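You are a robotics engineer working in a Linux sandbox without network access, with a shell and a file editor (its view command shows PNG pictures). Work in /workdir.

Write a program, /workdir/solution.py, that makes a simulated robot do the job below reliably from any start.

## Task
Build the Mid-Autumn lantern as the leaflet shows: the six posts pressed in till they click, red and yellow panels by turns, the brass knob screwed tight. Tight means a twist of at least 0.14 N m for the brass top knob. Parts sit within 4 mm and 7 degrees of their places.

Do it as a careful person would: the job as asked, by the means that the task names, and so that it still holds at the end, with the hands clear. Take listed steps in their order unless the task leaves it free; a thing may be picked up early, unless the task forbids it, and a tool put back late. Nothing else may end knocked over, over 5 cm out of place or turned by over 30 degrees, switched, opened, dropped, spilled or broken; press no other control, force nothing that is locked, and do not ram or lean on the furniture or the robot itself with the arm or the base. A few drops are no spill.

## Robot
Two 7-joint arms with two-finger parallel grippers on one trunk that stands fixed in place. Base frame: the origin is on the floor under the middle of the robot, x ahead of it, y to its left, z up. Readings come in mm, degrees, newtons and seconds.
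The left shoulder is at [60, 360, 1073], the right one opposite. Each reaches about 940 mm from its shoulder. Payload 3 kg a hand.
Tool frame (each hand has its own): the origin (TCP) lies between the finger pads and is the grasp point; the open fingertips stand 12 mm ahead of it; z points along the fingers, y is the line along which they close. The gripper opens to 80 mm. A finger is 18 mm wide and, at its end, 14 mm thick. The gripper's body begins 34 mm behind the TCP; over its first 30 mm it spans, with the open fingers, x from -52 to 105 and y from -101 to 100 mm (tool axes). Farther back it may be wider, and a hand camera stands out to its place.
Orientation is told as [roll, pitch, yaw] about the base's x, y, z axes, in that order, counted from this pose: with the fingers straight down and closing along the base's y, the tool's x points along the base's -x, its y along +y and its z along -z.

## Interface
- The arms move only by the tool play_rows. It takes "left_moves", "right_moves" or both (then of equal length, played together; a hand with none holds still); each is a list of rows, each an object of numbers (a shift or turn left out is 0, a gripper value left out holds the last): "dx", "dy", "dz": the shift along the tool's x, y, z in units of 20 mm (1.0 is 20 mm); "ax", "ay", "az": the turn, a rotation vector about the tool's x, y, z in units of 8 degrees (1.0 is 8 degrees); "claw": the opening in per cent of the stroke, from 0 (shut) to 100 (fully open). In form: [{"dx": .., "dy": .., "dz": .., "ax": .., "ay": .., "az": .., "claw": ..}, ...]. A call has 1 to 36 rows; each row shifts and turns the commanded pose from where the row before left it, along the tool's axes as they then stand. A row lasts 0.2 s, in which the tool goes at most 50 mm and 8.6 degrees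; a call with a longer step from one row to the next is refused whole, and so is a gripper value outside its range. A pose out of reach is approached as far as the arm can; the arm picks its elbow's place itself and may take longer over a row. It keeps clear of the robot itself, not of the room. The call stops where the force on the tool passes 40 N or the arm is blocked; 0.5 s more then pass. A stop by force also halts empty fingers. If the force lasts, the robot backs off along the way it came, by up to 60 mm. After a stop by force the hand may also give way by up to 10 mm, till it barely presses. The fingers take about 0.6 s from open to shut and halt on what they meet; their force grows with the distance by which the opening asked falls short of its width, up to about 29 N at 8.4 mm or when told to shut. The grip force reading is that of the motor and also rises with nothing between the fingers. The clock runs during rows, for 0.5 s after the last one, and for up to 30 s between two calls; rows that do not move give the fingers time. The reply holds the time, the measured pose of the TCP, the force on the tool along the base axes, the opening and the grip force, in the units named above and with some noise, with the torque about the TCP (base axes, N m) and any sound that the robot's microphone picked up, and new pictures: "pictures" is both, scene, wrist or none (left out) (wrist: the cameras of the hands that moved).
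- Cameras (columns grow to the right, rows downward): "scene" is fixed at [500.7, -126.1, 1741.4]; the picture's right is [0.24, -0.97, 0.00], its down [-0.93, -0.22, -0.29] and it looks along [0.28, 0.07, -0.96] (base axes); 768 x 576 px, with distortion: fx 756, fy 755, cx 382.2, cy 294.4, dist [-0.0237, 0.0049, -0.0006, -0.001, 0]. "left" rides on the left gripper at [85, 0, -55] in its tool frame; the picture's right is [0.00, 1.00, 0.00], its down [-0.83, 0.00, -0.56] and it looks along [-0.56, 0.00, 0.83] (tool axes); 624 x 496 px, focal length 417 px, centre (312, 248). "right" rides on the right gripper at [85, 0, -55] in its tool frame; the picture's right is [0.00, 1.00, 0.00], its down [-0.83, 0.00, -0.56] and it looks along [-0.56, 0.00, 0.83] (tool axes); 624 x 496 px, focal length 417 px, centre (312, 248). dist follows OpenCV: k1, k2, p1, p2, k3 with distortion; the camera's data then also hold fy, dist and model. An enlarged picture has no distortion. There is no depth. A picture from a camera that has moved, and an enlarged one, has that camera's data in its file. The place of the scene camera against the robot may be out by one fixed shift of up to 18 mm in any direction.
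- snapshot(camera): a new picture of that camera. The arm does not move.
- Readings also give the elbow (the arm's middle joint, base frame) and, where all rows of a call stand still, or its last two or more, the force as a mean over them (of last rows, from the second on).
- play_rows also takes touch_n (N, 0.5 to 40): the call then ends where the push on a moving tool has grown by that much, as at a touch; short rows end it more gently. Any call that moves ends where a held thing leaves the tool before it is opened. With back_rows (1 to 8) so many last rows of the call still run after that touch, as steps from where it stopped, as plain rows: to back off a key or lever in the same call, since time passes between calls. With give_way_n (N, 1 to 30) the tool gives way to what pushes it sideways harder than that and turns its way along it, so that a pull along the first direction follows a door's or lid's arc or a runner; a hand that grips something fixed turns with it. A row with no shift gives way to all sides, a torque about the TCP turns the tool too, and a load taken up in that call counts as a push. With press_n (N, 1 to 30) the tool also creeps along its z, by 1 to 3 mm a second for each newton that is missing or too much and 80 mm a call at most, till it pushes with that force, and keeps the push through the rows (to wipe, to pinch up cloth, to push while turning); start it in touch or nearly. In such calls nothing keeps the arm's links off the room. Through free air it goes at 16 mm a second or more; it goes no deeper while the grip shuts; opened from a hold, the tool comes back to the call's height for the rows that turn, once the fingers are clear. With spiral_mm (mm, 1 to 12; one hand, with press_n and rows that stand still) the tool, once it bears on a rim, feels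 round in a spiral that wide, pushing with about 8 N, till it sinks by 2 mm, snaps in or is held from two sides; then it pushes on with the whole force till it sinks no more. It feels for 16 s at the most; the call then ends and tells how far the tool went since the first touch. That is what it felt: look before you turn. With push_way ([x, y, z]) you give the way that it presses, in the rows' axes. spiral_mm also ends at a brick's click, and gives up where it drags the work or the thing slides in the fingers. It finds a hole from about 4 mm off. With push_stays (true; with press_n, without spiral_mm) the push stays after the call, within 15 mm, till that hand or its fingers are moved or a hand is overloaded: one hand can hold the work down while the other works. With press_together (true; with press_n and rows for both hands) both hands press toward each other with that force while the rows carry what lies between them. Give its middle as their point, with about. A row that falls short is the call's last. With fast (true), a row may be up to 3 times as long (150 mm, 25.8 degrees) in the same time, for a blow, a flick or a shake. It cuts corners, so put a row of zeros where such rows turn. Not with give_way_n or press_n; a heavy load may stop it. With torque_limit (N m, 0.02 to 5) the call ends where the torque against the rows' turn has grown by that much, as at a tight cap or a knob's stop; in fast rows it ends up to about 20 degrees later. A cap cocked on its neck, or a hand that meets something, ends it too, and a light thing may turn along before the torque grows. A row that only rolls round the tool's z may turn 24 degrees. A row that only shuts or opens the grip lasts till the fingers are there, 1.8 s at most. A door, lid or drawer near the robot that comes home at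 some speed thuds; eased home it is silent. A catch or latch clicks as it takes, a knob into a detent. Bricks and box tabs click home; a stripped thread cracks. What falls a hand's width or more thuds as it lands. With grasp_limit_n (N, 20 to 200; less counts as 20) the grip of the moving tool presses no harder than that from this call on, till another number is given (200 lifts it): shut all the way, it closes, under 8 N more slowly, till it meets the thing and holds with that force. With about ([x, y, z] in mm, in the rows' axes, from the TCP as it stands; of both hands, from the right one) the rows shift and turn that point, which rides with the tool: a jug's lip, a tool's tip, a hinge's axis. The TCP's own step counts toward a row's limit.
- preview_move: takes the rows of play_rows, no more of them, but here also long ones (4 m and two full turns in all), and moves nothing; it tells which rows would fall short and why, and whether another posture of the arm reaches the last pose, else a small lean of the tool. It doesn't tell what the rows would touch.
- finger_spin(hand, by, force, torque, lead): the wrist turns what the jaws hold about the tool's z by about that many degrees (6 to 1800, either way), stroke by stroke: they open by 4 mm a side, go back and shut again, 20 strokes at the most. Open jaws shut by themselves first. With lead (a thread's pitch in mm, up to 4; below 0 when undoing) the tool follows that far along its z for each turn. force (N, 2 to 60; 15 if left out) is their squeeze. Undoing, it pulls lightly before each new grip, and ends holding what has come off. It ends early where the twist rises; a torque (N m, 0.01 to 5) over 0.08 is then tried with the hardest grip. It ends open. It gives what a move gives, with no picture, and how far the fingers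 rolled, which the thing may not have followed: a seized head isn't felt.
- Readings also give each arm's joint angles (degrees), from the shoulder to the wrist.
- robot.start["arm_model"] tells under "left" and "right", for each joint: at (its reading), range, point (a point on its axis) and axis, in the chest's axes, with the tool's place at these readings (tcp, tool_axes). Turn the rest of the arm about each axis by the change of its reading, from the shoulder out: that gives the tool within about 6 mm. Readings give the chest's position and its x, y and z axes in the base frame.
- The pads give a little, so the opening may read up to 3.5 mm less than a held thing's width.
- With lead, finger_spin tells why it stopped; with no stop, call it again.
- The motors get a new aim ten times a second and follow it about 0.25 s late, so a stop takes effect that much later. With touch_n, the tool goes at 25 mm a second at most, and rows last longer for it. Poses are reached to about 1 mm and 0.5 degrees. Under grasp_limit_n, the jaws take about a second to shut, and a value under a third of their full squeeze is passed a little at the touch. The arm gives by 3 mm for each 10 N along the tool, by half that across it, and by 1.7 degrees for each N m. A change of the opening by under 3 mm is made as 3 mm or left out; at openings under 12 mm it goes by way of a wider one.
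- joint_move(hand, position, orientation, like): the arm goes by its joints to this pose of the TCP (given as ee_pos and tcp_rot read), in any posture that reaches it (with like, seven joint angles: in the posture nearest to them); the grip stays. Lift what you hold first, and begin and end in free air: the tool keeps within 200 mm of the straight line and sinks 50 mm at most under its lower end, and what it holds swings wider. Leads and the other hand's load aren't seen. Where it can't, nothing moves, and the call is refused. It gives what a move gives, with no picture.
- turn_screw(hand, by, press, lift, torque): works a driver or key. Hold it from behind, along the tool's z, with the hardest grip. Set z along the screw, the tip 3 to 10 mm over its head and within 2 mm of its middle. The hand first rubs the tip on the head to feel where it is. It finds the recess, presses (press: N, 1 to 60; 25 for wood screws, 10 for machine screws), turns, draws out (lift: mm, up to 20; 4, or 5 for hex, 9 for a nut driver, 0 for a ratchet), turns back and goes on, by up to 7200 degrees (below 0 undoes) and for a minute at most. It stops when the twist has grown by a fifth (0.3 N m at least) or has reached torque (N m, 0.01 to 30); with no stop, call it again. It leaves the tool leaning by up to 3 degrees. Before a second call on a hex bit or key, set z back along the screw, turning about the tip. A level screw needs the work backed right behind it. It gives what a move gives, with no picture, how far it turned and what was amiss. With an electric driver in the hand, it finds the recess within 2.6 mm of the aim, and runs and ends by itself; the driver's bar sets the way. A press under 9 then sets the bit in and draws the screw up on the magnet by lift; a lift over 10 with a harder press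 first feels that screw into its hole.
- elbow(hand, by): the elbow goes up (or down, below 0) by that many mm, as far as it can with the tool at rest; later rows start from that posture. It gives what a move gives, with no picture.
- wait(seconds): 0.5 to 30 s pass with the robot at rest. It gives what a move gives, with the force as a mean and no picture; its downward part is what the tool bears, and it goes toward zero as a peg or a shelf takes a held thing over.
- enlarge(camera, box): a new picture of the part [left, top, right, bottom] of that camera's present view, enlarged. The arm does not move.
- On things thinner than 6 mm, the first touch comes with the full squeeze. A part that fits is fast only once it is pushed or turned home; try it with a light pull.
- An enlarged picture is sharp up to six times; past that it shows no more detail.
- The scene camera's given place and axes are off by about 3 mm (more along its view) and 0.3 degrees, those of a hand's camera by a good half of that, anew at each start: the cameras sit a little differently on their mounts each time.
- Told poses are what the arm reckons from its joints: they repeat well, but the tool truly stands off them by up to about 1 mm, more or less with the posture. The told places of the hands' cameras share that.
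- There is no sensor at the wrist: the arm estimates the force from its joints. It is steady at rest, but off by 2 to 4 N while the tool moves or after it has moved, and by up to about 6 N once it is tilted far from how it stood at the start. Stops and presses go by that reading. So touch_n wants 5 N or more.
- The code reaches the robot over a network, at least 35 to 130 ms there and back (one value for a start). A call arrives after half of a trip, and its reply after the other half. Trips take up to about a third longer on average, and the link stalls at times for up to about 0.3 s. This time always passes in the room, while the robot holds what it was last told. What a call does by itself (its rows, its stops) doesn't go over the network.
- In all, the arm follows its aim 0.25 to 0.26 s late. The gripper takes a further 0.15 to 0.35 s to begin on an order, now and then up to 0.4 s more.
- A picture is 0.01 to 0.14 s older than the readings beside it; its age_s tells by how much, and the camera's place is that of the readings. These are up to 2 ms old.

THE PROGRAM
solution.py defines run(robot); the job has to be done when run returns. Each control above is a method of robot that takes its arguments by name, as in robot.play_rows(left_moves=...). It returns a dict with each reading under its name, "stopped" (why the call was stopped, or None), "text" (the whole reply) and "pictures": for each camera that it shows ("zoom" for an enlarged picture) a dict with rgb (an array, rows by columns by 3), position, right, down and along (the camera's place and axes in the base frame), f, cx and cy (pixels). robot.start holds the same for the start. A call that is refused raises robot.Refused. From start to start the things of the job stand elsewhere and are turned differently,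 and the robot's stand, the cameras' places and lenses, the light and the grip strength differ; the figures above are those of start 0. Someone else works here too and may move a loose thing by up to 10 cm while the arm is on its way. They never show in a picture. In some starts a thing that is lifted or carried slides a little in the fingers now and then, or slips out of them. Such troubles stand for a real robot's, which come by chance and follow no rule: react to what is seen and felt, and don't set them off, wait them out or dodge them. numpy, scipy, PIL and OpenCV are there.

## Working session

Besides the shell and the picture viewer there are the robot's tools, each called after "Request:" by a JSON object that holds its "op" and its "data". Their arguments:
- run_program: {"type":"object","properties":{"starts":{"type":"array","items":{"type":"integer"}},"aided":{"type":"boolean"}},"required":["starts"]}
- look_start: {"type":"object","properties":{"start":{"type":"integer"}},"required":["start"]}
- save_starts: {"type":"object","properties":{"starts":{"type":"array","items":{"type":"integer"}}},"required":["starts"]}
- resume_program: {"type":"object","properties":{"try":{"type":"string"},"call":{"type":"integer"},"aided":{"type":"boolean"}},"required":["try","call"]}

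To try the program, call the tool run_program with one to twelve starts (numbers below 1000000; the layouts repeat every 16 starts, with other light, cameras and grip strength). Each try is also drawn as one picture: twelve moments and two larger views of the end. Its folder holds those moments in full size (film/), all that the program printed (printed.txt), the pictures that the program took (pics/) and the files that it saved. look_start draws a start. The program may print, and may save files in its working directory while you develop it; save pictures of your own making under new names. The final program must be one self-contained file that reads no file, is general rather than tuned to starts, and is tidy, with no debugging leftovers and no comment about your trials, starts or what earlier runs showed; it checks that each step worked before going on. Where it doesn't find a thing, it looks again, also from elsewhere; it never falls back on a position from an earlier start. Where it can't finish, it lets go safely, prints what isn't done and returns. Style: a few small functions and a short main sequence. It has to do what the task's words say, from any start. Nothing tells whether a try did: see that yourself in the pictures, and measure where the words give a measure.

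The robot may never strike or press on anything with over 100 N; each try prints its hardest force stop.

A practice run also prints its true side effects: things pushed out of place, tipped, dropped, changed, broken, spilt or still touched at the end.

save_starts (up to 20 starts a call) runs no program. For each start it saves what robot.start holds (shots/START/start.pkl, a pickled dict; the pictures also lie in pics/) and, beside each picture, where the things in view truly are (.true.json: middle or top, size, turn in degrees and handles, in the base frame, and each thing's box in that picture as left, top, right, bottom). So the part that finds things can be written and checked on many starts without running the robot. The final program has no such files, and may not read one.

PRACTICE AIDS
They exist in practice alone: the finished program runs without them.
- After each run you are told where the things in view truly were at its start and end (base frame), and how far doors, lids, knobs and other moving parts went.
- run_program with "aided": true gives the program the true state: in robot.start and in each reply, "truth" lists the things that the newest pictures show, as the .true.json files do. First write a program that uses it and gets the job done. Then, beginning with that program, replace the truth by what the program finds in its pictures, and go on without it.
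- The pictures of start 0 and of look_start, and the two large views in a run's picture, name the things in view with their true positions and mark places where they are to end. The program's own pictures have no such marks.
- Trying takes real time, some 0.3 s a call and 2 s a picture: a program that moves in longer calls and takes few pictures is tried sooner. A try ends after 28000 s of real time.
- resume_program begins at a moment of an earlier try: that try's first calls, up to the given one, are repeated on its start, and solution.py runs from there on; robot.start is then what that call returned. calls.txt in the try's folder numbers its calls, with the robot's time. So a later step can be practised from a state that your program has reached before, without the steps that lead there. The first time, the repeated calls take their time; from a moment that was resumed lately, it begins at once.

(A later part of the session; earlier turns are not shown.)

Request:
{"op": "run_program", "data": {"starts": [160,1,2,3,4,5,6,7,9,11]}}

```text
start 160: the program ran to its end; ended at 776 s after 329 calls; force stops 0; side effects: none; picture: runs/056_start160/film.png
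truly, at the start (base frame, mm): lantern base middle [824.0, -41.0, 822.0], turned -94.0 degrees; red silk panel middle [626.0, -97.0, 790.0], turned 9.0 degrees; yellow silk panel middle [644.0, -207.0, 790.0], turned 9.0 degrees; red silk panel middle [632.0, -132.0, 790.0], turned 9.0 degrees; shadow drum middle [664.0, 267.0, 759.0], turned 13.0 degrees; yellow silk panel middle [650.0, -244.0, 790.0], turned 9.0 degrees; red silk panel middle [638.0, -169.0, 790.0], turned 9.0 degrees; yellow silk panel middle [657.0, -284.0, 790.0], turned 9.0 degrees; green lantern roof middle [805.0, 195.0, 741.0], turned -90.0 degrees; electric candle middle [674.0, 192.0, 762.0], turned 8.0 degrees; six-sided top frame middle [655.0, 75.0, 727.0], turned -90.0 degrees; bamboo post middle [755.0, -202.0, 797.0], turned 3.0 degrees; bamboo post middle [757.0, -244.0, 797.0], turned 3.0 degrees; bamboo post middle [759.0, -286.0, 797.0], turned 3.0 degrees; bamboo post middle [761.0, -328.0, 797.0], turned 3.0 degrees; bamboo post middle [763.0, -370.0, 797.0], turned 3.0 degrees
truly, at the end (base frame, mm): lantern base middle [824.0, -41.0, 822.0], turned -94.0 degrees; red silk panel middle [626.0, -97.0, 790.0], turned 9.0 degrees; yellow silk panel middle [644.0, -207.0, 790.0], turned 9.0 degrees; red silk panel middle [632.0, -132.0, 790.0], turned 9.0 degrees; shadow drum middle [824.0, -41.0, 797.0], turned 174.0 degrees; yellow silk panel middle [650.0, -244.0, 790.0], turned 9.0 degrees; red silk panel middle [638.0, -169.0, 790.0], turned 9.0 degrees; yellow silk panel middle [657.0, -284.0, 790.0], turned 9.0 degrees; green lantern roof middle [805.0, 195.0, 741.0], turned -90.0 degrees; electric candle middle [824.0, -40.0, 778.0], turned -83.0 degrees; six-sided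 top frame middle [655.0, 75.0, 727.0], turned -90.0 degrees; bamboo post middle [755.0, -202.0, 797.0], turned 3.0 degrees; bamboo post middle [757.0, -244.0, 797.0], turned 3.0 degrees; bamboo post middle [759.0, -286.0, 797.0], turned 3.0 degrees; bamboo post middle [761.0, -328.0, 797.0], turned 3.0 degrees; bamboo post middle [763.0, -370.0, 797.0], turned 3.0 degrees
Could not put on the candle: the left arm did not get there: the held thing left the tool (practice drop). call 32
Could not put on the drum: the drum is not where it should be. call 114
Could not put on the drum: the left arm did not get there: the held thing left the tool (practice drop). call 181
The lantern is built. call 329

start 1: the program ran to its end; ended at 547 s after 231 calls; force stops 0; side effects: none; picture: runs/056_start1/film.png
truly, at the start (base frame, mm): lantern base middle [814.0, -40.0, 822.0], turned -92.0 degrees; red silk panel middle [684.0, -170.0, 790.0], turned 6.0 degrees; yellow silk panel middle [696.0, -281.0, 790.0], turned 6.0 degrees; red silk panel middle [688.0, -205.0, 790.0], turned 6.0 degrees; shadow drum middle [609.0, 240.0, 759.0], turned 25.0 degrees; yellow silk panel middle [700.0, -319.0, 790.0], turned 6.0 degrees; red silk panel middle [692.0, -243.0, 790.0], turned 6.0 degrees; yellow silk panel middle [704.0, -359.0, 790.0], turned 6.0 degrees; green lantern roof middle [805.0, 195.0, 741.0], turned -90.0 degrees; electric candle middle [686.0, 281.0, 762.0], turned 160.0 degrees; six-sided top frame middle [632.0, 75.0, 727.0], turned -88.0 degrees; bamboo post middle [851.0, -194.0, 797.0], turned -4.0 degrees; bamboo post middle [848.0, -236.0, 797.0], turned -4.0 degrees; bamboo post middle [844.0, -277.0, 797.0], turned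 -4.0 degrees; bamboo post middle [841.0, -319.0, 797.0], turned -4.0 degrees; bamboo post middle [838.0, -361.0, 797.0], turned -4.0 degrees
truly, at the end (base frame, mm): lantern base middle [813.0, -40.0, 822.0], turned -92.0 degrees; red silk panel middle [684.0, -170.0, 790.0], turned 6.0 degrees; yellow silk panel middle [696.0, -281.0, 790.0], turned 6.0 degrees; red silk panel middle [688.0, -205.0, 790.0], turned 6.0 degrees; shadow drum middle [813.0, -40.0, 797.0], turned 178.0 degrees; yellow silk panel middle [700.0, -319.0, 790.0], turned 6.0 degrees; red silk panel middle [692.0, -243.0, 790.0], turned 6.0 degrees; yellow silk panel middle [704.0, -359.0, 790.0], turned 6.0 degrees; green lantern roof middle [805.0, 195.0, 741.0], turned -90.0 degrees; electric candle middle [814.0, -40.0, 778.0], turned -168.0 degrees; six-sided top frame middle [632.0, 75.0, 727.0], turned -88.0 degrees; bamboo post middle [851.0, -194.0, 797.0], turned -4.0 degrees; bamboo post middle [848.0, -236.0, 797.0], turned -4.0 degrees; bamboo post middle [844.0, -277.0, 797.0], turned -4.0 degrees; bamboo post middle [841.0, -319.0, 797.0], turned -4.0 degrees; bamboo post middle [838.0, -361.0, 797.0], turned -4.0 degrees
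Could not put on the candle: the left arm did not get there: the held thing left the tool (practice drop). call 33
Could not put on the drum: the left arm did not get there: the held thing left the tool (practice drop). call 148
The lantern is built. call 231

start 2: the program ran to its end; ended at 1152 s after 488 calls; force stops 0; side effects: lan lamp on the floor; picture: runs/056_start2/film.png
truly, at the start (base frame, mm): lantern base middle [812.0, -80.0, 822.0], turned -90.0 degrees; red silk panel middle [676.0, -186.0, 790.0], turned -21.0 degrees; yellow silk panel middle [635.0, -290.0, 790.0], turned -21.0 degrees; red silk panel middle [663.0, -219.0, 790.0], turned -21.0 degrees; shadow drum middle [757.0, 324.0, 759.0], turned -176.0 degrees; yellow silk panel middle [621.0, -325.0, 790.0], turned -21.0 degrees; red silk panel middle [649.0, -254.0, 790.0], turned -21.0 degrees; yellow silk panel middle [606.0, -363.0, 790.0], turned -21.0 degrees; green lantern roof middle [805.0, 145.0, 741.0], turned -90.0 degrees; electric candle middle [680.0, 253.0, 762.0], turned -50.0 degrees; six-sided top frame middle [616.0, 107.0, 727.0], turned -159.0 degrees; bamboo post middle [870.0, -220.0, 797.0], turned -6.0 degrees; bamboo post middle [866.0, -262.0, 797.0], turned -6.0 degrees; bamboo post middle [861.0, -304.0, 797.0], turned -6.0 degrees; bamboo post middle [857.0, -345.0, 797.0], turned -6.0 degrees; bamboo post middle [853.0, -387.0, 797.0], turned -6.0 degrees
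truly, at the end (base frame, mm): lantern base middle [812.0, -80.0, 822.0], turned -90.0 degrees; red silk panel middle [676.0, -186.0, 790.0], turned -21.0 degrees; yellow silk panel middle [635.0, -290.0, 790.0], turned -21.0 degrees; red silk panel middle [663.0, -219.0, 790.0], turned -21.0 degrees; shadow drum middle [813.0, -80.0, 776.0], turned 76.0 degrees; yellow silk panel middle [621.0, -325.0, 790.0], turned -21.0 degrees; red silk panel middle [649.0, -254.0, 790.0], turned -21.0 degrees; yellow silk panel middle [606.0, -363.0, 790.0], turned -21.0 degrees; green lantern roof middle [805.0, 145.0, 741.0], turned -90.0 degrees; electric candle middle [93.0, 290.0, 14.0], turned -34.0 degrees; six-sided top frame middle [616.0, 107.0, 727.0], turned -159.0 degrees; bamboo post middle [870.0, -220.0, 797.0], turned -6.0 degrees; bamboo post middle [866.0, -262.0, 797.0], turned -6.0 degrees; bamboo post middle [861.0, -304.0, 797.0], turned -6.0 degrees; bamboo post middle [857.0, -345.0, 797.0], turned -6.0 degrees; bamboo post middle [853.0, -387.0, 797.0], turned -6.0 degrees
Could not put on the candle: the left arm did not get there: the held thing left the tool (practice drop). call 33
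Could not put on the candle: the candle cannot be found. call 117
GIVEN UP put on the candle
Could not put on the drum: the left arm did not get there: the held thing left the tool (practice drop). call 293
Could not put on the drum: the left arm did not get there: stopped in row 4 (left hand): the held thing left the tool; the command call 384
Could not put on the drum: the drum is not where it should be. call 461
The lantern is built. call 488

start 3: the program ran to its end; ended at 949 s after 394 calls; force stops 0; side effects: lan lamp on the floor; picture: runs/056_start3/film.png
truly, at the start (base frame, mm): lantern base middle [817.0, -45.0, 822.0], turned -87.0 degrees; red silk panel middle [727.0, -219.0, 790.0], turned -19.0 degrees; yellow silk panel middle [690.0, -325.0, 790.0], turned -19.0 degrees; red silk panel middle [715.0, -253.0, 790.0], turned -19.0 degrees; shadow drum middle [672.0, 384.0, 759.0], turned 96.0 degrees; yellow silk panel middle [678.0, -361.0, 790.0], turned -19.0 degrees; red silk panel middle [703.0, -289.0, 790.0], turned -19.0 degrees; yellow silk panel middle [665.0, -399.0, 790.0], turned -19.0 degrees; green lantern roof middle [805.0, 195.0, 741.0], turned -90.0 degrees; electric candle middle [596.0, 238.0, 762.0], turned -6.0 degrees; six-sided top frame middle [640.0, 90.0, 727.0], turned -80.0 degrees; bamboo post middle [863.0, -194.0, 797.0], turned -14.0 degrees; bamboo post middle [853.0, -235.0, 797.0], turned -14.0 degrees; bamboo post middle [842.0, -275.0, 797.0], turned -14.0 degrees; bamboo post middle [832.0, -316.0, 797.0], turned -14.0 degrees; bamboo post middle [822.0, -357.0, 797.0], turned -14.0 degrees
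truly, at the end (base frame, mm): lantern base middle [817.0, -45.0, 822.0], turned -87.0 degrees; red silk panel middle [727.0, -219.0, 790.0], turned -19.0 degrees; yellow silk panel middle [690.0, -325.0, 790.0], turned -19.0 degrees; red silk panel middle [715.0, -253.0, 790.0], turned -19.0 degrees; shadow drum middle [817.0, -44.0, 775.0], turned -41.0 degrees; yellow silk panel middle [678.0, -361.0, 790.0], turned -19.0 degrees; red silk panel middle [703.0, -289.0, 790.0], turned -19.0 degrees; yellow silk panel middle [665.0, -399.0, 790.0], turned -19.0 degrees; green lantern roof middle [805.0, 195.0, 741.0], turned -90.0 degrees; six-sided top frame middle [640.0, 90.0, 727.0], turned -80.0 degrees; bamboo post middle [863.0, -194.0, 797.0], turned -14.0 degrees; bamboo post middle [853.0, -235.0, 797.0], turned -14.0 degrees; bamboo post middle [842.0, -275.0, 797.0], turned -14.0 degrees; bamboo post middle [832.0, -316.0, 797.0], turned -14.0 degrees; bamboo post middle [822.0, -357.0, 797.0], turned -14.0 degrees; bamboo post middle [812.0, -398.0, 797.0], turned -14.0 degrees
Could not put on the candle: the left arm did not get there: the held thing left the tool (practice drop). call 33
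Could not put on the candle: the candle cannot be found. call 97
GIVEN UP put on the candle
Could not put on the drum: the left arm did not get there: the held thing left the tool (practice drop). call 288
Could not put on the drum: the drum is not where it should be. call 366
The lantern is built. call 394

start 4: the program ran to its end; ended at 556 s after 234 calls; force stops 0; side effects: none; picture: runs/056_start4/film.png
truly, at the start (base frame, mm): lantern base middle [815.0, -23.0, 822.0], turned -92.0 degrees; red silk panel middle [676.0, -141.0, 790.0], turned -19.0 degrees; yellow silk panel middle [640.0, -247.0, 790.0], turned -19.0 degrees; red silk panel middle [665.0, -175.0, 790.0], turned -19.0 degrees; shadow drum middle [655.0, 227.0, 759.0], turned -7.0 degrees; yellow silk panel middle [628.0, -283.0, 790.0], turned -19.0 degrees; red silk panel middle [653.0, -211.0, 790.0], turned -19.0 degrees; yellow silk panel middle [615.0, -321.0, 790.0], turned -19.0 degrees; green lantern roof middle [805.0, 195.0, 741.0], turned -90.0 degrees; electric candle middle [783.0, 384.0, 762.0], turned -22.0 degrees; six-sided top frame middle [628.0, 50.0, 727.0], turned 6.0 degrees; bamboo post middle [863.0, -195.0, 797.0], turned -11.0 degrees; bamboo post middle [855.0, -237.0, 797.0], turned -11.0 degrees; bamboo post middle [847.0, -278.0, 797.0], turned -11.0 degrees; bamboo post middle [839.0, -319.0, 797.0], turned -11.0 degrees; bamboo post middle [832.0, -360.0, 797.0], turned -11.0 degrees
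truly, at the end (base frame, mm): lantern base middle [816.0, -23.0, 822.0], turned -92.0 degrees; red silk panel middle [676.0, -141.0, 790.0], turned -19.0 degrees; yellow silk panel middle [640.0, -247.0, 790.0], turned -19.0 degrees; red silk panel middle [665.0, -175.0, 790.0], turned -19.0 degrees; shadow drum middle [816.0, -24.0, 797.0], turned 117.0 degrees; yellow silk panel middle [628.0, -283.0, 790.0], turned -19.0 degrees; red silk panel middle [653.0, -211.0, 790.0], turned -19.0 degrees; yellow silk panel middle [615.0, -321.0, 790.0], turned -19.0 degrees; green lantern roof middle [805.0, 195.0, 741.0], turned -90.0 degrees; electric candle middle [815.0, -23.0, 778.0], turned -50.0 degrees; six-sided top frame middle [628.0, 50.0, 727.0], turned 6.0 degrees; bamboo post middle [863.0, -195.0, 797.0], turned -11.0 degrees; bamboo post middle [855.0, -237.0, 797.0], turned -11.0 degrees; bamboo post middle [847.0, -278.0, 797.0], turned -11.0 degrees; bamboo post middle [839.0, -319.0, 797.0], turned -11.0 degrees; bamboo post middle [832.0, -360.0, 797.0], turned -11.0 degrees
Could not put on the candle: the left arm did not get there: the held thing left the tool (practice drop). call 32
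Could not put on the drum: the left arm did not get there: the held thing left the tool (practice drop). call 153
The lantern is built. call 234

start 5: the program ran to its end; ended at 507 s after 233 calls; force stops 0; side effects: none; picture: runs/056_start5/film.png
truly, at the start (base frame, mm): lantern base middle [802.0, 35.0, 822.0], turned -86.0 degrees; red silk panel middle [636.0, -138.0, 790.0], turned 0.0 degrees; yellow silk panel middle [635.0, -250.0, 790.0], turned 0.0 degrees; red silk panel middle [635.0, -174.0, 790.0], turned 0.0 degrees; shadow drum middle [747.0, 374.0, 759.0], turned -13.0 degrees; yellow silk panel middle [635.0, -288.0, 790.0], turned 0.0 degrees; red silk panel middle [635.0, -212.0, 790.0], turned 0.0 degrees; yellow silk panel middle [635.0, -328.0, 790.0], turned 0.0 degrees; green lantern roof middle [805.0, 245.0, 741.0], turned -90.0 degrees; electric candle middle [632.0, 411.0, 762.0], turned -35.0 degrees; six-sided top frame middle [635.0, 139.0, 727.0], turned 92.0 degrees; bamboo post middle [750.0, -140.0, 797.0], turned 30.0 degrees; bamboo post middle [771.0, -176.0, 797.0], turned 30.0 degrees; bamboo post middle [792.0, -212.0, 797.0], turned 30.0 degrees; bamboo post middle [813.0, -249.0, 797.0], turned 30.0 degrees; bamboo post middle [834.0, -285.0, 797.0], turned 30.0 degrees
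truly, at the end (base frame, mm): lantern base middle [803.0, 36.0, 822.0], turned -86.0 degrees; red silk panel middle [636.0, -138.0, 790.0], turned 0.0 degrees; yellow silk panel middle [635.0, -250.0, 790.0], turned 0.0 degrees; red silk panel middle [635.0, -174.0, 790.0], turned 0.0 degrees; shadow drum middle [802.0, 36.0, 797.0], turned 2.0 degrees; yellow silk panel middle [635.0, -288.0, 790.0], turned 0.0 degrees; red silk panel middle [635.0, -212.0, 790.0], turned 0.0 degrees; yellow silk panel middle [635.0, -328.0, 790.0], turned 0.0 degrees; green lantern roof middle [805.0, 245.0, 741.0], turned -90.0 degrees; electric candle middle [803.0, 36.0, 778.0], turned -98.0 degrees; six-sided top frame middle [635.0, 139.0, 727.0], turned 92.0 degrees; bamboo post middle [750.0, -140.0, 797.0], turned 30.0 degrees; bamboo post middle [771.0, -176.0, 797.0], turned 30.0 degrees; bamboo post middle [792.0, -212.0, 797.0], turned 30.0 degrees; bamboo post middle [813.0, -249.0, 797.0], turned 30.0 degrees; bamboo post middle [834.0, -285.0, 797.0], turned 30.0 degrees
Could not put on the candle: the left arm did not get there: the held thing left the tool (practice drop). call 33
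Could not put on the drum: the left arm did not get there: the held thing left the tool (practice drop). call 120
Could not put on the drum: the drum cannot be found. call 151
The lantern is built. call 233

start 6: the program ran to its end; ended at 426 s after 201 calls; force stops 0; side effects: none; picture: runs/056_start6/film.png
truly, at the start (base frame, mm): lantern base middle [818.0, -138.0, 822.0], turned -92.0 degrees; red silk panel middle [687.0, -274.0, 790.0], turned -18.0 degrees; yellow silk panel middle [653.0, -380.0, 790.0], turned -18.0 degrees; red silk panel middle [676.0, -308.0, 790.0], turned -18.0 degrees; shadow drum middle [612.0, 216.0, 759.0], turned 99.0 degrees; yellow silk panel middle [641.0, -416.0, 790.0], turned -18.0 degrees; red silk panel middle [664.0, -344.0, 790.0], turned -18.0 degrees; yellow silk panel middle [628.0, -454.0, 790.0], turned -18.0 degrees; green lantern roof middle [805.0, 95.0, 741.0], turned -90.0 degrees; electric candle middle [618.0, 82.0, 762.0], turned 127.0 degrees; six-sided top frame middle [652.0, -44.0, 727.0], turned -90.0 degrees; bamboo post middle [792.0, -267.0, 797.0], turned 0.0 degrees; bamboo post middle [792.0, -309.0, 797.0], turned 0.0 degrees; bamboo post middle [792.0, -351.0, 797.0], turned 0.0 degrees; bamboo post middle [792.0, -393.0, 797.0], turned 0.0 degrees; bamboo post middle [792.0, -435.0, 797.0], turned 0.0 degrees
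truly, at the end (base frame, mm): lantern base middle [817.0, -138.0, 822.0], turned -92.0 degrees; red silk panel middle [687.0, -274.0, 790.0], turned -18.0 degrees; yellow silk panel middle [653.0, -380.0, 790.0], turned -18.0 degrees; red silk panel middle [676.0, -308.0, 790.0], turned -18.0 degrees; shadow drum middle [817.0, -137.0, 797.0], turned 42.0 degrees; yellow silk panel middle [641.0, -416.0, 790.0], turned -18.0 degrees; red silk panel middle [664.0, -344.0, 790.0], turned -18.0 degrees; yellow silk panel middle [628.0, -454.0, 790.0], turned -18.0 degrees; green lantern roof middle [805.0, 95.0, 741.0], turned -90.0 degrees; electric candle middle [817.0, -138.0, 778.0], turned 153.0 degrees; six-sided top frame middle [652.0, -44.0, 727.0], turned -90.0 degrees; bamboo post middle [792.0, -267.0, 797.0], turned 0.0 degrees; bamboo post middle [792.0, -309.0, 797.0], turned 0.0 degrees; bamboo post middle [792.0, -351.0, 797.0], turned 0.0 degrees; bamboo post middle [792.0, -393.0, 797.0], turned 0.0 degrees; bamboo post middle [792.0, -435.0, 797.0], turned 0.0 degrees
Could not put on the candle: the right arm did not get there: the held thing left the tool (practice drop). call 34
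Could not put on the drum: the right arm did not get there: the held thing left the tool (practice drop). call 122
The lantern is built. call 201

start 7: the program ran to its end; ended at 485 s after 235 calls; force stops 0; side effects: none; picture: runs/056_start7/film.png
truly, at the start (base frame, mm): lantern base middle [822.0, -95.0, 822.0], turned -85.0 degrees; red silk panel middle [667.0, -301.0, 790.0], turned 17.0 degrees; yellow silk panel middle [699.0, -408.0, 790.0], turned 17.0 degrees; red silk panel middle [677.0, -335.0, 790.0], turned 17.0 degrees; shadow drum middle [718.0, 284.0, 759.0], turned 148.0 degrees; yellow silk panel middle [710.0, -445.0, 790.0], turned 17.0 degrees; red silk panel middle [688.0, -372.0, 790.0], turned 17.0 degrees; yellow silk panel middle [721.0, -483.0, 790.0], turned 17.0 degrees; green lantern roof middle [805.0, 145.0, 741.0], turned -90.0 degrees; electric candle middle [586.0, 184.0, 762.0], turned 128.0 degrees; six-sided top frame middle [631.0, 47.0, 727.0], turned -86.0 degrees; bamboo post middle [841.0, -221.0, 797.0], turned 0.0 degrees; bamboo post middle [842.0, -263.0, 797.0], turned 0.0 degrees; bamboo post middle [842.0, -305.0, 797.0], turned 0.0 degrees; bamboo post middle [842.0, -347.0, 797.0], turned 0.0 degrees; bamboo post middle [843.0, -389.0, 797.0], turned 0.0 degrees
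truly, at the end (base frame, mm): lantern base middle [822.0, -95.0, 822.0], turned -85.0 degrees; red silk panel middle [667.0, -301.0, 790.0], turned 17.0 degrees; yellow silk panel middle [699.0, -408.0, 790.0], turned 17.0 degrees; red silk panel middle [677.0, -335.0, 790.0], turned 17.0 degrees; shadow drum middle [736.0, 386.0, 757.0], turned -161.0 degrees; yellow silk panel middle [710.0, -445.0, 790.0], turned 17.0 degrees; red silk panel middle [688.0, -372.0, 790.0], turned 17.0 degrees; yellow silk panel middle [721.0, -483.0, 790.0], turned 17.0 degrees; green lantern roof middle [805.0, 145.0, 741.0], turned -90.0 degrees; electric candle middle [821.0, -95.0, 778.0], turned -163.0 degrees; six-sided top frame middle [631.0, 47.0, 727.0], turned -86.0 degrees; bamboo post middle [841.0, -221.0, 797.0], turned 0.0 degrees; bamboo post middle [842.0, -263.0, 797.0], turned 0.0 degrees; bamboo post middle [842.0, -305.0, 797.0], turned 0.0 degrees; bamboo post middle [842.0, -347.0, 797.0], turned 0.0 degrees; bamboo post middle [843.0, -389.0, 797.0], turned 0.0 degrees
Could not put on the candle: the left arm did not get there: the held thing left the tool (practice drop). call 33
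Could not put on the drum: the left arm did not get there: the held thing left the tool (practice drop). call 155
Could not put on the drum: there is no way to carry the drum. call 202
GIVEN UP put on the drum
The lantern is built. call 235

start 9: the program ran to its end; ended at 854 s after 362 calls; force stops 0; side effects: lan lamp on the floor; lan drum on the floor; picture: runs/056_start9/film.png
truly, at the start (base frame, mm): lantern base middle [820.0, -20.0, 822.0], turned -89.0 degrees; red silk panel middle [664.0, -170.0, 790.0], turned -7.0 degrees; yellow silk panel middle [649.0, -281.0, 790.0], turned -7.0 degrees; red silk panel middle [659.0, -205.0, 790.0], turned -7.0 degrees; shadow drum middle [639.0, 410.0, 759.0], turned 101.0 degrees; yellow silk panel middle [644.0, -318.0, 790.0], turned -7.0 degrees; red silk panel middle [654.0, -243.0, 790.0], turned -7.0 degrees; yellow silk panel middle [639.0, -358.0, 790.0], turned -7.0 degrees; green lantern roof middle [805.0, 195.0, 741.0], turned -90.0 degrees; electric candle middle [693.0, 316.0, 762.0], turned 148.0 degrees; six-sided top frame middle [655.0, 75.0, 727.0], turned -90.0 degrees; bamboo post middle [762.0, -216.0, 797.0], turned 22.0 degrees; bamboo post middle [778.0, -255.0, 797.0], turned 22.0 degrees; bamboo post middle [793.0, -294.0, 797.0], turned 22.0 degrees; bamboo post middle [809.0, -333.0, 797.0], turned 22.0 degrees; bamboo post middle [825.0, -372.0, 797.0], turned 22.0 degrees
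truly, at the end (base frame, mm): lantern base middle [820.0, -20.0, 822.0], turned -89.0 degrees; red silk panel middle [664.0, -170.0, 790.0], turned -7.0 degrees; yellow silk panel middle [649.0, -281.0, 790.0], turned -7.0 degrees; red silk panel middle [659.0, -205.0, 790.0], turned -7.0 degrees; shadow drum middle [667.0, 347.0, 26.0], turned 137.0 degrees; yellow silk panel middle [644.0, -318.0, 790.0], turned -7.0 degrees; red silk panel middle [654.0, -243.0, 790.0], turned -7.0 degrees; yellow silk panel middle [639.0, -358.0, 790.0], turned -7.0 degrees; green lantern roof middle [805.0, 195.0, 741.0], turned -90.0 degrees; electric candle middle [591.0, 629.0, 14.0], turned 63.0 degrees; six-sided top frame middle [655.0, 75.0, 727.0], turned -90.0 degrees; bamboo post middle [762.0, -216.0, 797.0], turned 22.0 degrees; bamboo post middle [778.0, -255.0, 797.0], turned 22.0 degrees; bamboo post middle [793.0, -294.0, 797.0], turned 22.0 degrees; bamboo post middle [809.0, -333.0, 797.0], turned 22.0 degrees; bamboo post middle [825.0, -372.0, 797.0], turned 22.0 degrees
Could not put on the candle: the left arm did not get there: the held thing left the tool (practice drop). call 33
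Could not put on the candle: the candle cannot be found. call 81
GIVEN UP put on the candle
Could not put on the drum: the left arm did not get there: the held thing left the tool (practice drop). call 205
Could not put on the drum: the drum cannot be found. call 255
GIVEN UP put on the drum
The lantern is built. call 362

start 11: the program ran to its end; ended at 607 s after 263 calls; force stops 0; side effects: none; picture: runs/056_start11/film.png
truly, at the start (base frame, mm): lantern base middle [816.0, -74.0, 822.0], turned -90.0 degrees; red silk panel middle [683.0, -251.0, 790.0], turned -10.0 degrees; yellow silk panel middle [664.0, -362.0, 790.0], turned -10.0 degrees; red silk panel middle [677.0, -287.0, 790.0], turned -10.0 degrees; shadow drum middle [666.0, 279.0, 759.0], turned 52.0 degrees; yellow silk panel middle [658.0, -399.0, 790.0], turned -10.0 degrees; red silk panel middle [671.0, -324.0, 790.0], turned -10.0 degrees; yellow silk panel middle [651.0, -439.0, 790.0], turned -10.0 degrees; green lantern roof middle [805.0, 145.0, 741.0], turned -90.0 degrees; electric candle middle [662.0, 142.0, 762.0], turned -82.0 degrees; six-sided top frame middle [652.0, 19.0, 727.0], turned -88.0 degrees; bamboo post middle [786.0, -250.0, 797.0], turned 8.0 degrees; bamboo post middle [791.0, -292.0, 797.0], turned 8.0 degrees; bamboo post middle [797.0, -334.0, 797.0], turned 8.0 degrees; bamboo post middle [802.0, -375.0, 797.0], turned 8.0 degrees; bamboo post middle [808.0, -417.0, 797.0], turned 8.0 degrees
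truly, at the end (base frame, mm): lantern base middle [815.0, -73.0, 822.0], turned -90.0 degrees; red silk panel middle [683.0, -251.0, 790.0], turned -10.0 degrees; yellow silk panel middle [664.0, -362.0, 790.0], turned -10.0 degrees; red silk panel middle [677.0, -287.0, 790.0], turned -10.0 degrees; shadow drum middle [815.0, -74.0, 797.0], turned -103.0 degrees; yellow silk panel middle [658.0, -399.0, 790.0], turned -10.0 degrees; red silk panel middle [671.0, -324.0, 790.0], turned -10.0 degrees; yellow silk panel middle [651.0, -439.0, 790.0], turned -10.0 degrees; green lantern roof middle [805.0, 145.0, 741.0], turned -90.0 degrees; electric candle middle [814.0, -73.0, 778.0], turned 72.0 degrees; six-sided top frame middle [652.0, 19.0, 727.0], turned -88.0 degrees; bamboo post middle [786.0, -250.0, 797.0], turned 8.0 degrees; bamboo post middle [791.0, -292.0, 797.0], turned 8.0 degrees; bamboo post middle [797.0, -334.0, 797.0], turned 8.0 degrees; bamboo post middle [802.0, -375.0, 797.0], turned 8.0 degrees; bamboo post middle [808.0, -417.0, 797.0], turned 8.0 degrees
Could not put on the candle: the left arm did not get there: the held thing left the tool (practice drop). call 33
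Could not put on the drum: the left arm did not get there: the held thing left the tool (practice drop). call 153
The lantern is built. call 263
```

```bash
cd /workdir; for s in 7 5; do echo == $s; grep -A60 "== 3 " runs/056_start$s/full.txt | grep -E "located|hunted|Could|plan|picked" | cut -c1-150 | head -14; done; grep -h -E "picked drum [3-5]" runs/056*/full.txt; for s in 2 3 9; do grep "practice" runs/056_start$s/log.txt | cut -c1-110; done; grep -h "grasp_limit_n': 20}" runs/056*/log.txt | cut -c1-150;  grep -h "grasp_limit_n': 200}" runs/056_start160/log.txt | cut -c1-150 | head -8
```

```text
== 7
plan drum left [ 0 84  0 55 15 20  0  0] [5.7, 2.1] [ 714.4  284.4  804.  -105.5   55.     0. ] [ 820.36  -94.62  846.   -219.54   55.      0.  ] #146
picked drum 14.4 [ 0.29 -0.02  0.23] #153
Could not put on the drum: the left arm did not get there: the held thing left the tool (practice drop). call 155
   hunted drum 0.74 [733.58 387.18 759.9 ] tilt 150 #186
   located drum 0.73 [733.86 387.5  759.72] tilt 149 heading -72 #202
Could not put on the drum: there is no way to carry the drum. call 202
Could not put on the drum: there is no way to carry the drum. call 218
Could not put on the drum: there is no way to carry the drum. call 233
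== 5
plan drum left [ 0 84  0 45 15 20  0  0] [6.7, 4.3] [ 743.7  370.6  804.  -105.5   45.     0. ] [ 802.47   35.54  846.   -160.71   45.      0.  ] #111
picked drum 15.1 [0.19 0.26 0.18] #118
Could not put on the drum: the left arm did not get there: the held thing left the tool (practice drop). call 120
   hunted drum 0.41 [ 633.02 -158.75  793.21] tilt 0 #151
   hunted drum 0.42 [ 613.05 -243.51  792.4 ] tilt 11 #151
   hunted drum 0.45 [ 616.66 -250.04  844.33] tilt 0 #151
Could not put on the drum: the drum cannot be found. call 151
   hunted drum 0.56 [803.92  39.53 897.47] tilt 26 #184
   located drum 0.63 [802.64  40.04 900.28] tilt 26 heading -90 #201
plan drum left [ 0 84  0 45 15 20  0  0] [4.6, 4.3] [ 802.67   19.89  942.36 -241.92   23.31  -16.66] [ 802.47   35.54  846.   -160.71   45.      0.  
picked drum 14.8 [-0.66 -0.88 -0.34] #213
picked drum 50.5 [-0.72  0.22  1.12] #237
picked drum 50.8 [-0.14 -1.1   0.05] #349
33 l play_rows 33 {} t69.1 [672.4, 149.8, 1025.0] [0.1, 0.3, -43.6] F[1.1, -0.6, 1.0] w0.0 g20.5 q[7.2, 20.0, 
293 l play_rows 11 {} t678.7 [757.8, 323.6, 1029.0] [0.0, 25.9, -120.7] F[1.2, -0.4, -0.4] w0.0 g18.5 q[6.1, 2
33 l play_rows 9 {} t65.0 [595.0, 237.6, 1024.3] [0.1, 45.1, 74.3] F[2.0, -1.7, 0.1] w0.0 g22.9 q[-10.4, 10.6,
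288 l play_rows 20 {} t707.7 [673.1, 351.4, 1028.9] [0.1, -0.1, 61.8] F[1.0, -0.9, -0.2] w0.0 g21.0 q[-26.8, 1
33 l play_rows 20 {} t65.8 [691.6, 286.0, 1023.4] [0.0, 0.0, 58.1] F[0.0, 1.9, -0.7] w0.0 g21.9 q[8.3, 17.5, -
205 l play_rows 26 {} t469.8 [652.3, 306.0, 1029.5] [0.2, 0.0, 6.4] F[-0.2, 0.4, 0.4] w0.0 g21.6 q[-2.9, 10.3,
237 l play_rows 3 {'grasp_limit_n': 20} t544.1 [726.0, -23.5, 757.2] [-16.9, -28.5, -17.8] F[-0.9, -0.2, 0.2] w50.5 g18.4 q[16.3, 59.6, 16.9, 88.8, 11
349 l play_rows 3 {'grasp_limit_n': 20} t827.0 [683.4, 174.7, 755.5] [2.7, -2.5, -101.6] F[0.0, -1.2, -0.8] w50.8 g17.4 q[11.8, 44.5, 4.5, 103.9, -1.7
30 l play_rows 3 {'grasp_limit_n': 200} t51.6 [674.4, 191.6, 799.3] [0.0, 45.2, -135.3] F[-0.5, 0.5, 0.2] w17.1 g42.0 q[14.6, 38.4, 8.0, 109.9, -82.6,
92 l play_rows 3 {'grasp_limit_n': 200} t185.3 [670.4, 192.7, 798.2] [-0.5, 45.2, -104.7] F[-1.5, 2.3, -2.2] w16.0 g41.9 q[31.5, 44.9, -7.2, 97.4, -46
179 l play_rows 3 {'grasp_limit_n': 200} t396.5 [605.4, 308.9, 803.0] [-0.2, 45.1, -117.7] F[-4.5, 1.5, -0.6] w14.1 g42.4 q[22.8, 29.4, -9.3, 125.3, -
268 l play_rows 3 {'grasp_limit_n': 200} t629.0 [606.3, 138.4, 747.1] [22.2, 36.2, -107.2] F[-1.9, 2.5, 0.2] w13.3 g42.0 q[34.0, 40.2, -7.0, 115.5, -8
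305 l play_rows 3 {'grasp_limit_n': 200} t723.6 [623.1, 214.5, 803.4] [0.3, 55.3, 61.3] F[-1.0, 0.4, 0.8] w14.1 g41.9 q[-2.4, 45.6, 4.0, 97.1, 45.4, 7
```

```bash
cd /workdir && wc -l src/*.py && cat src/f_carry.py
```

```text
   80 src/a_geometry.py
  183 src/b_vision.py
  126 src/c_parts.py
  155 src/c_shapes.py
  246 src/d_hand.py
  235 src/e_bench.py
  200 src/f_carry.py
  128 src/f_room.py
  150 src/g_lantern.py
   75 src/h_recover.py
   60 src/z_main.py
 1638 total


# ---------------------------------------------------------------- picking up and putting down

class Hold(namedtuple("Hold", "x z yaw pitch width spare skew cost", defaults=(0, 0))):
    """The pose of a hand on a thing, the width between the pads, and how much wider they open."""

    @property
    def matrix(self):
        return place(yaw=self.yaw) @ place(self.x, 0, self.z, roll=self.skew) @ tool((0, 0, 0, 0, self.pitch))


def side_holds(alongs, leans, depths, width, skews=(0,), yaw=0):
    """Holds across a fallen part: so far along it, leaning so to its top, with the fingertips so deep past its axis."""
    return [Hold(way * (polar(1, abs(lean)) @ (12, 9, 0) - depth), along, yaw, way * (90 - lean),
                 width + abs(skew) / 5, 14, skew, abs(skew) / 10 + 3 * (depth < max(depths)))
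            for along, lean, depth, skew, way in itertools.product(alongs, leans, depths, skews, (1, -1))]


# Holds on a standing part. A lean lets the hand pass the rod, or reach farther.
HOLDS = {
    "candle": [Hold(0, 79, 0, pitch, 16, 20) for pitch in (45, 55)],
    "drum": [Hold(0, 84, 0, pitch, 15, 20) for pitch in (45, 55)],
    "base": [Hold(0, 190, yaw, pitch, 4.7, 25) for pitch in (20, -20, 35, -35) for yaw in range(0, 360, 20)],
    "post": [Hold(0, 111, 0, pitch, 12, 14) for pitch in (0, 12, -12, 22, -22, 30, -30)],
    "panel": [Hold(9.5, 117.5, 0, 30, 3.2, 8), Hold(12, 117.5, 0, 25, 3.2, 8)],
    "frame": [Hold(34, 13.5, 0, 0, 6.2, 14)],
    "roof": [Hold(0, 43 + abs(pitch) / 10, 0, pitch, 25, 20) for pitch in (0, 12, -12, 22, -22)],
    "knob": [Hold(0, 16, 0, 0, 21, 16), Hold(0, 22, 0, 0, 21, 16, cost=6)],
}
OVER_THE_ROOF = {"base": [Hold(0, 205.5, yaw, 0, 4.7, 25) for yaw in range(0, 360, 20)]}
LEANS = 0, 15, -15, 30, -30, 42, -42
SIDE_HOLDS = {
    "candle": side_holds((34, 54, 74), LEANS, (7, 2.5), 17) + side_holds((7,), LEANS[:5], (8,), 37),
    "drum": side_holds((62,), (0, 20, -20), (5,), 53) + side_holds((52,), (-30,), (5,), 53)
    + side_holds((79,), (0, 20), (8,), 15),
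    "knob": side_holds((9.5,), (0, 20, -20, 40, -40), (8.5, 2), 21, (0, 15, -15, 30, -30)),
    "post": side_holds((12, 30, 50, 70, 90, 110), LEANS, (10, 4.5), 12),
    "panel": side_holds((15, 35, 58), LEANS, (8, 2.2), 47, yaw=90) + side_holds((15, 35, 58), LEANS, (-10,), 3.2),
}
# Holds by which a fallen part can be stood on the table, or which leave its top free for the other hand.
RIGHTING = {
    "candle": side_holds((72,), (35, 42), (7, 3), 17)[1::2],
    "drum": [Hold(0, 84, 0, pitch, 15, 14) for pitch in (-45, -55)],
    "knob": side_holds((13.5,), (46,), (9.3,), 21)[1::2],
    "post": [hold for hold in SIDE_HOLDS["post"]
             if hold.z <= min(70, 2.2 * abs(hold.pitch) - (115 if hold.pitch < 0 else 165))],
    "panel": [hold for hold in SIDE_HOLDS["panel"] if -90 <= hold.pitch <= -50 - hold.z / 1.6],
}
Plan = namedtuple("Plan", "hand hold hang start end")  # hang: how far the thing is below the hand on the way


def ways(hand, hold, name, wheres, cloud):
    """The poses in which the hand has this hold on a thing at these places, with merit and hang; the best first."""
    found, matrix, opening = [], hold.matrix, hold.width + hold.spare
    same = (np.reshape(wheres, (-1, 1, 4, 4)) @ TURNS.get(kind(name), ROUND)).reshape(-1, 4, 4)
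    for at in same[((same @ matrix)[:, 2, 2] < -0.44) & (lowest(same @ matrix, opening, FINGERS) > TABLE - 0.5)]:
        pose = hand.pose_of(at @ matrix, hand.mid_yaw(at[:3, 3]))
        hang = 0 if name == "base" else pose[2] - bulk(name, at)[:, 2].min()  # the base is never lifted high
        ease = min(hand.ease(pose), hand.ease(at_height(pose, CLEAR + hang)))
        if ease > 0 and (gap := hand.clearance(pose, opening, cloud)) > 0:
            gaps = [hand.clearance(raised(backed(pose, 32), height), opening, cloud) for height in range(0, 121, 24)]
            merit = min(gap, *gaps, ease / 2, 10) + min(ease, 120) / 100
            if merit > 1.5:
                found.append((merit - abs(pose[4]) / 10 - abs(pose[5]) / 5, hang, pose))
    return sorted(found, key=lambda way: -way[0])


def plan(bench, name, goals, holds, hands=None):
    """Chooses a hand, its hold, and its poses where the thing is and at one of the goals."""
    make_sure(bench, name)
    cloud, giver, options = bench.obstacles(name), bench.holder(name), []
    near = berth(giver.measured()) if giver else cloud
    for hand, hold in itertools.product(hands or bench.hands, holds[kind(name)]):
        starts = ways(hand, hold, name, [bench.where(name)], near) if hand is not giver else []
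        ends = ways(hand, hold, name, goals, cloud) if starts else []
        if ends:
            cost = hold.cost + 1.5 * bench.holds_tried.count(hold) + 1.5 * hand.resting() + 5 * (not hand.mount.any())
            options.append((min(starts[0][0], ends[0][0]) + starts[0][0] / 20 - cost, hand, hold, starts, ends))
    for _, hand, hold, *both in sorted(options, key=lambda option: -option[0])[:12]:
        hang = max(found[0][1] for found in both)
        poses = [next((way[2] for way in found[:4] if unseen or bench.use(hand).reaches(way[2], hang)), None)
                 for found, unseen in zip(both, (False, giver))]  # a giving arm will have left the goal by then
        if all(pose is not None for pose in poses):
            print("plan", name, hand.side, np.array(hold), [round(f[0][0], 1) for f in both], *poses)
            bench.holds_tried.append(hold)
            return Plan(hand, hold, hang, *poses)
    raise NoWay(f"there is no way to carry the {kind(name)}")


def check_grip(hand, hold):
    if not hold.width * 0.5 - 1.5 < hand.read("gripper_width") < hold.width + 4:
        raise Trouble("it is not between the fingers")


def close_on(bench, name, route):
    """Looks at the thing from above, and grips it. Gives the pose aimed at, and the thing's place in the hand."""
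    hand, hold, _, pose, _ = route
    bench.note(name, tool(pose) @ inv(hold.matrix), bench.things[name][0])
    if name != "base" and tilt(bench.where(name)) < 5:  # at the base's rod the hand leans too far to see its foot
        confirm(bench, hand, name)
        pose = hand.pose_of(bench.where(name) @ hold.matrix)
    hand.grip(hold.width + (24 if bench.holder(name) else hold.spare))
    hand.sink(backed(pose, 32))
    if hand.lower(pose, 25) > 2.5:
        raise Trouble("the fingers met something on the way down")
    off = apply(inv(hand.measured()), pose[:3])
    hand.grip(0, grasp_limit_n=20 if hold.width > 40 else 200)  # a full squeeze would crush the drum or a panel
    print("picked", name, hand.read("gripper_width"), off)
    check_grip(hand, hold)
    return pose, place(off[0], 0, off[2]) @ inv(hold.matrix)


def step_back(hand):
    """Lets go of what the other hand holds, and goes aside."""
    hand.grip(min(hand.read("gripper_width") + 24, 80))
    back = hand.pose_of(hand.aim @ place(z=-60))
    hand.move(back, back + (-40, 120 * hand.sign, 0, 0, 0, 0))
    hand.rest()


def pick(bench, name, route):
    """Takes hold of a thing, on the table or out of the other hand."""
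    giver = bench.holder(name)
    bench.use(route.hand).travel(at_height(backed(route.start, 60 if giver else 32), CLEAR + 10))
    try:
        pose, grasp = close_on(bench, name, route)
    except Trouble:
        if not giver:
            bench.lose(name)
        raise
    route.hand.last_pick = route._replace(start=pose), bench.things[name][0]
    bench.things[name] = route.hand.side, grasp
    if giver:
        step_back(giver)


def let_go(bench, name, route, at, carrier=None):
    hand, width = route.hand, route.hand.read("gripper_width")
    hand.grip(width + 3.4, width + route.hold.spare)  # the first gap is too narrow to topple in
    bench.note(name, at, carrier)
    if carrier is None and kind(name) in LYING:  # it may roll or topple
        bench.unsure.add(name)
    hand.move(backed(hand.pose, 32), at_height(backed(hand.pose, 32), CLEAR + 10))


def set_down(bench, name, route):
    hand, hold, *_, end = route
    check_grip(hand, hold)
    if hand.lower(raised(end, -0.5)) > 15 and name != "base":  # its rod may slide till it stands on the table
        raise Trouble("it met something on the way down")
    let_go(bench, name, route, tool(end) @ inv(hold.matrix))


def low_route(bench, name, hand, goal):
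    """The lowest free way on which to carry a thing to over the goal, so that it has not far to fall; or none."""
    cloud, grasp = bench.obstacles(name), bench.things[name][1]
    known, way = KDTree(cloud), np.array(hand.route(goal, 0)[:-1])

    def gap(pose):
        load = bulk(name, tool(pose) @ grasp)
        return min(hand.clearance(pose, hand.read("gripper_width"), cloud), *known.query(load)[0], *load[:, 2] - TABLE)

    for lift in (0, 20, 45, 80, 120):
        way[:, 2] = max(hand.pose[2], goal[2]) + lift
        if all(gap(pose) > 6 for pose in np.vstack(np.linspace(way[:-1], way[1:], 40))) and hand.follows([*way, goal]):
            return list(way)


def fetch(bench, name, route, pose):
    hand = route.hand
    pick(bench, name, route)
    hand.move(backed(hand.pose, 25), pace=15)
    if pose[2] < CLEAR and (way := low_route(bench, name, hand, pose)):
        hand.move(*way, pace=15)
        hand.sink(pose)
    else:
        hand.travel(pose, route.hang)
    check_grip(hand, route.hold)


def carry(bench, name, route):
    """Takes a thing to another place on the table."""
    fetch(bench, name, route, raised(route.end, 20))
    set_down(bench, name, route)


def free_spots(cloud, room, wish):
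    """Places on the table that are so far from all the points and a little apart, the nearest to the wish first."""
    spots = grid(np.arange(TABLE_EDGE + np.clip(room, 70, 95), 850, 10), np.arange(-500, 450, 10), TABLE)
    bounds = cloud[cloud[:, 2] < TABLE - 5, 1]
    between = (spots[:, 1] > bounds.min()) & (spots[:, 1] < bounds.max())
    spots = spots[between & (KDTree(cloud[:, :2]).query(spots[:, :2])[0] > room)]
    chosen = []
    for spot in spots[np.argsort(norm((spots[:, :2] - wish) * (4, 1), axis=1))]:
        if all(norm(spot - other) > 25 + 2 * len(chosen) for other in chosen):
            chosen.append(spot)
    if not chosen:
        raise NoWay("there is no free place")
    return chosen
```

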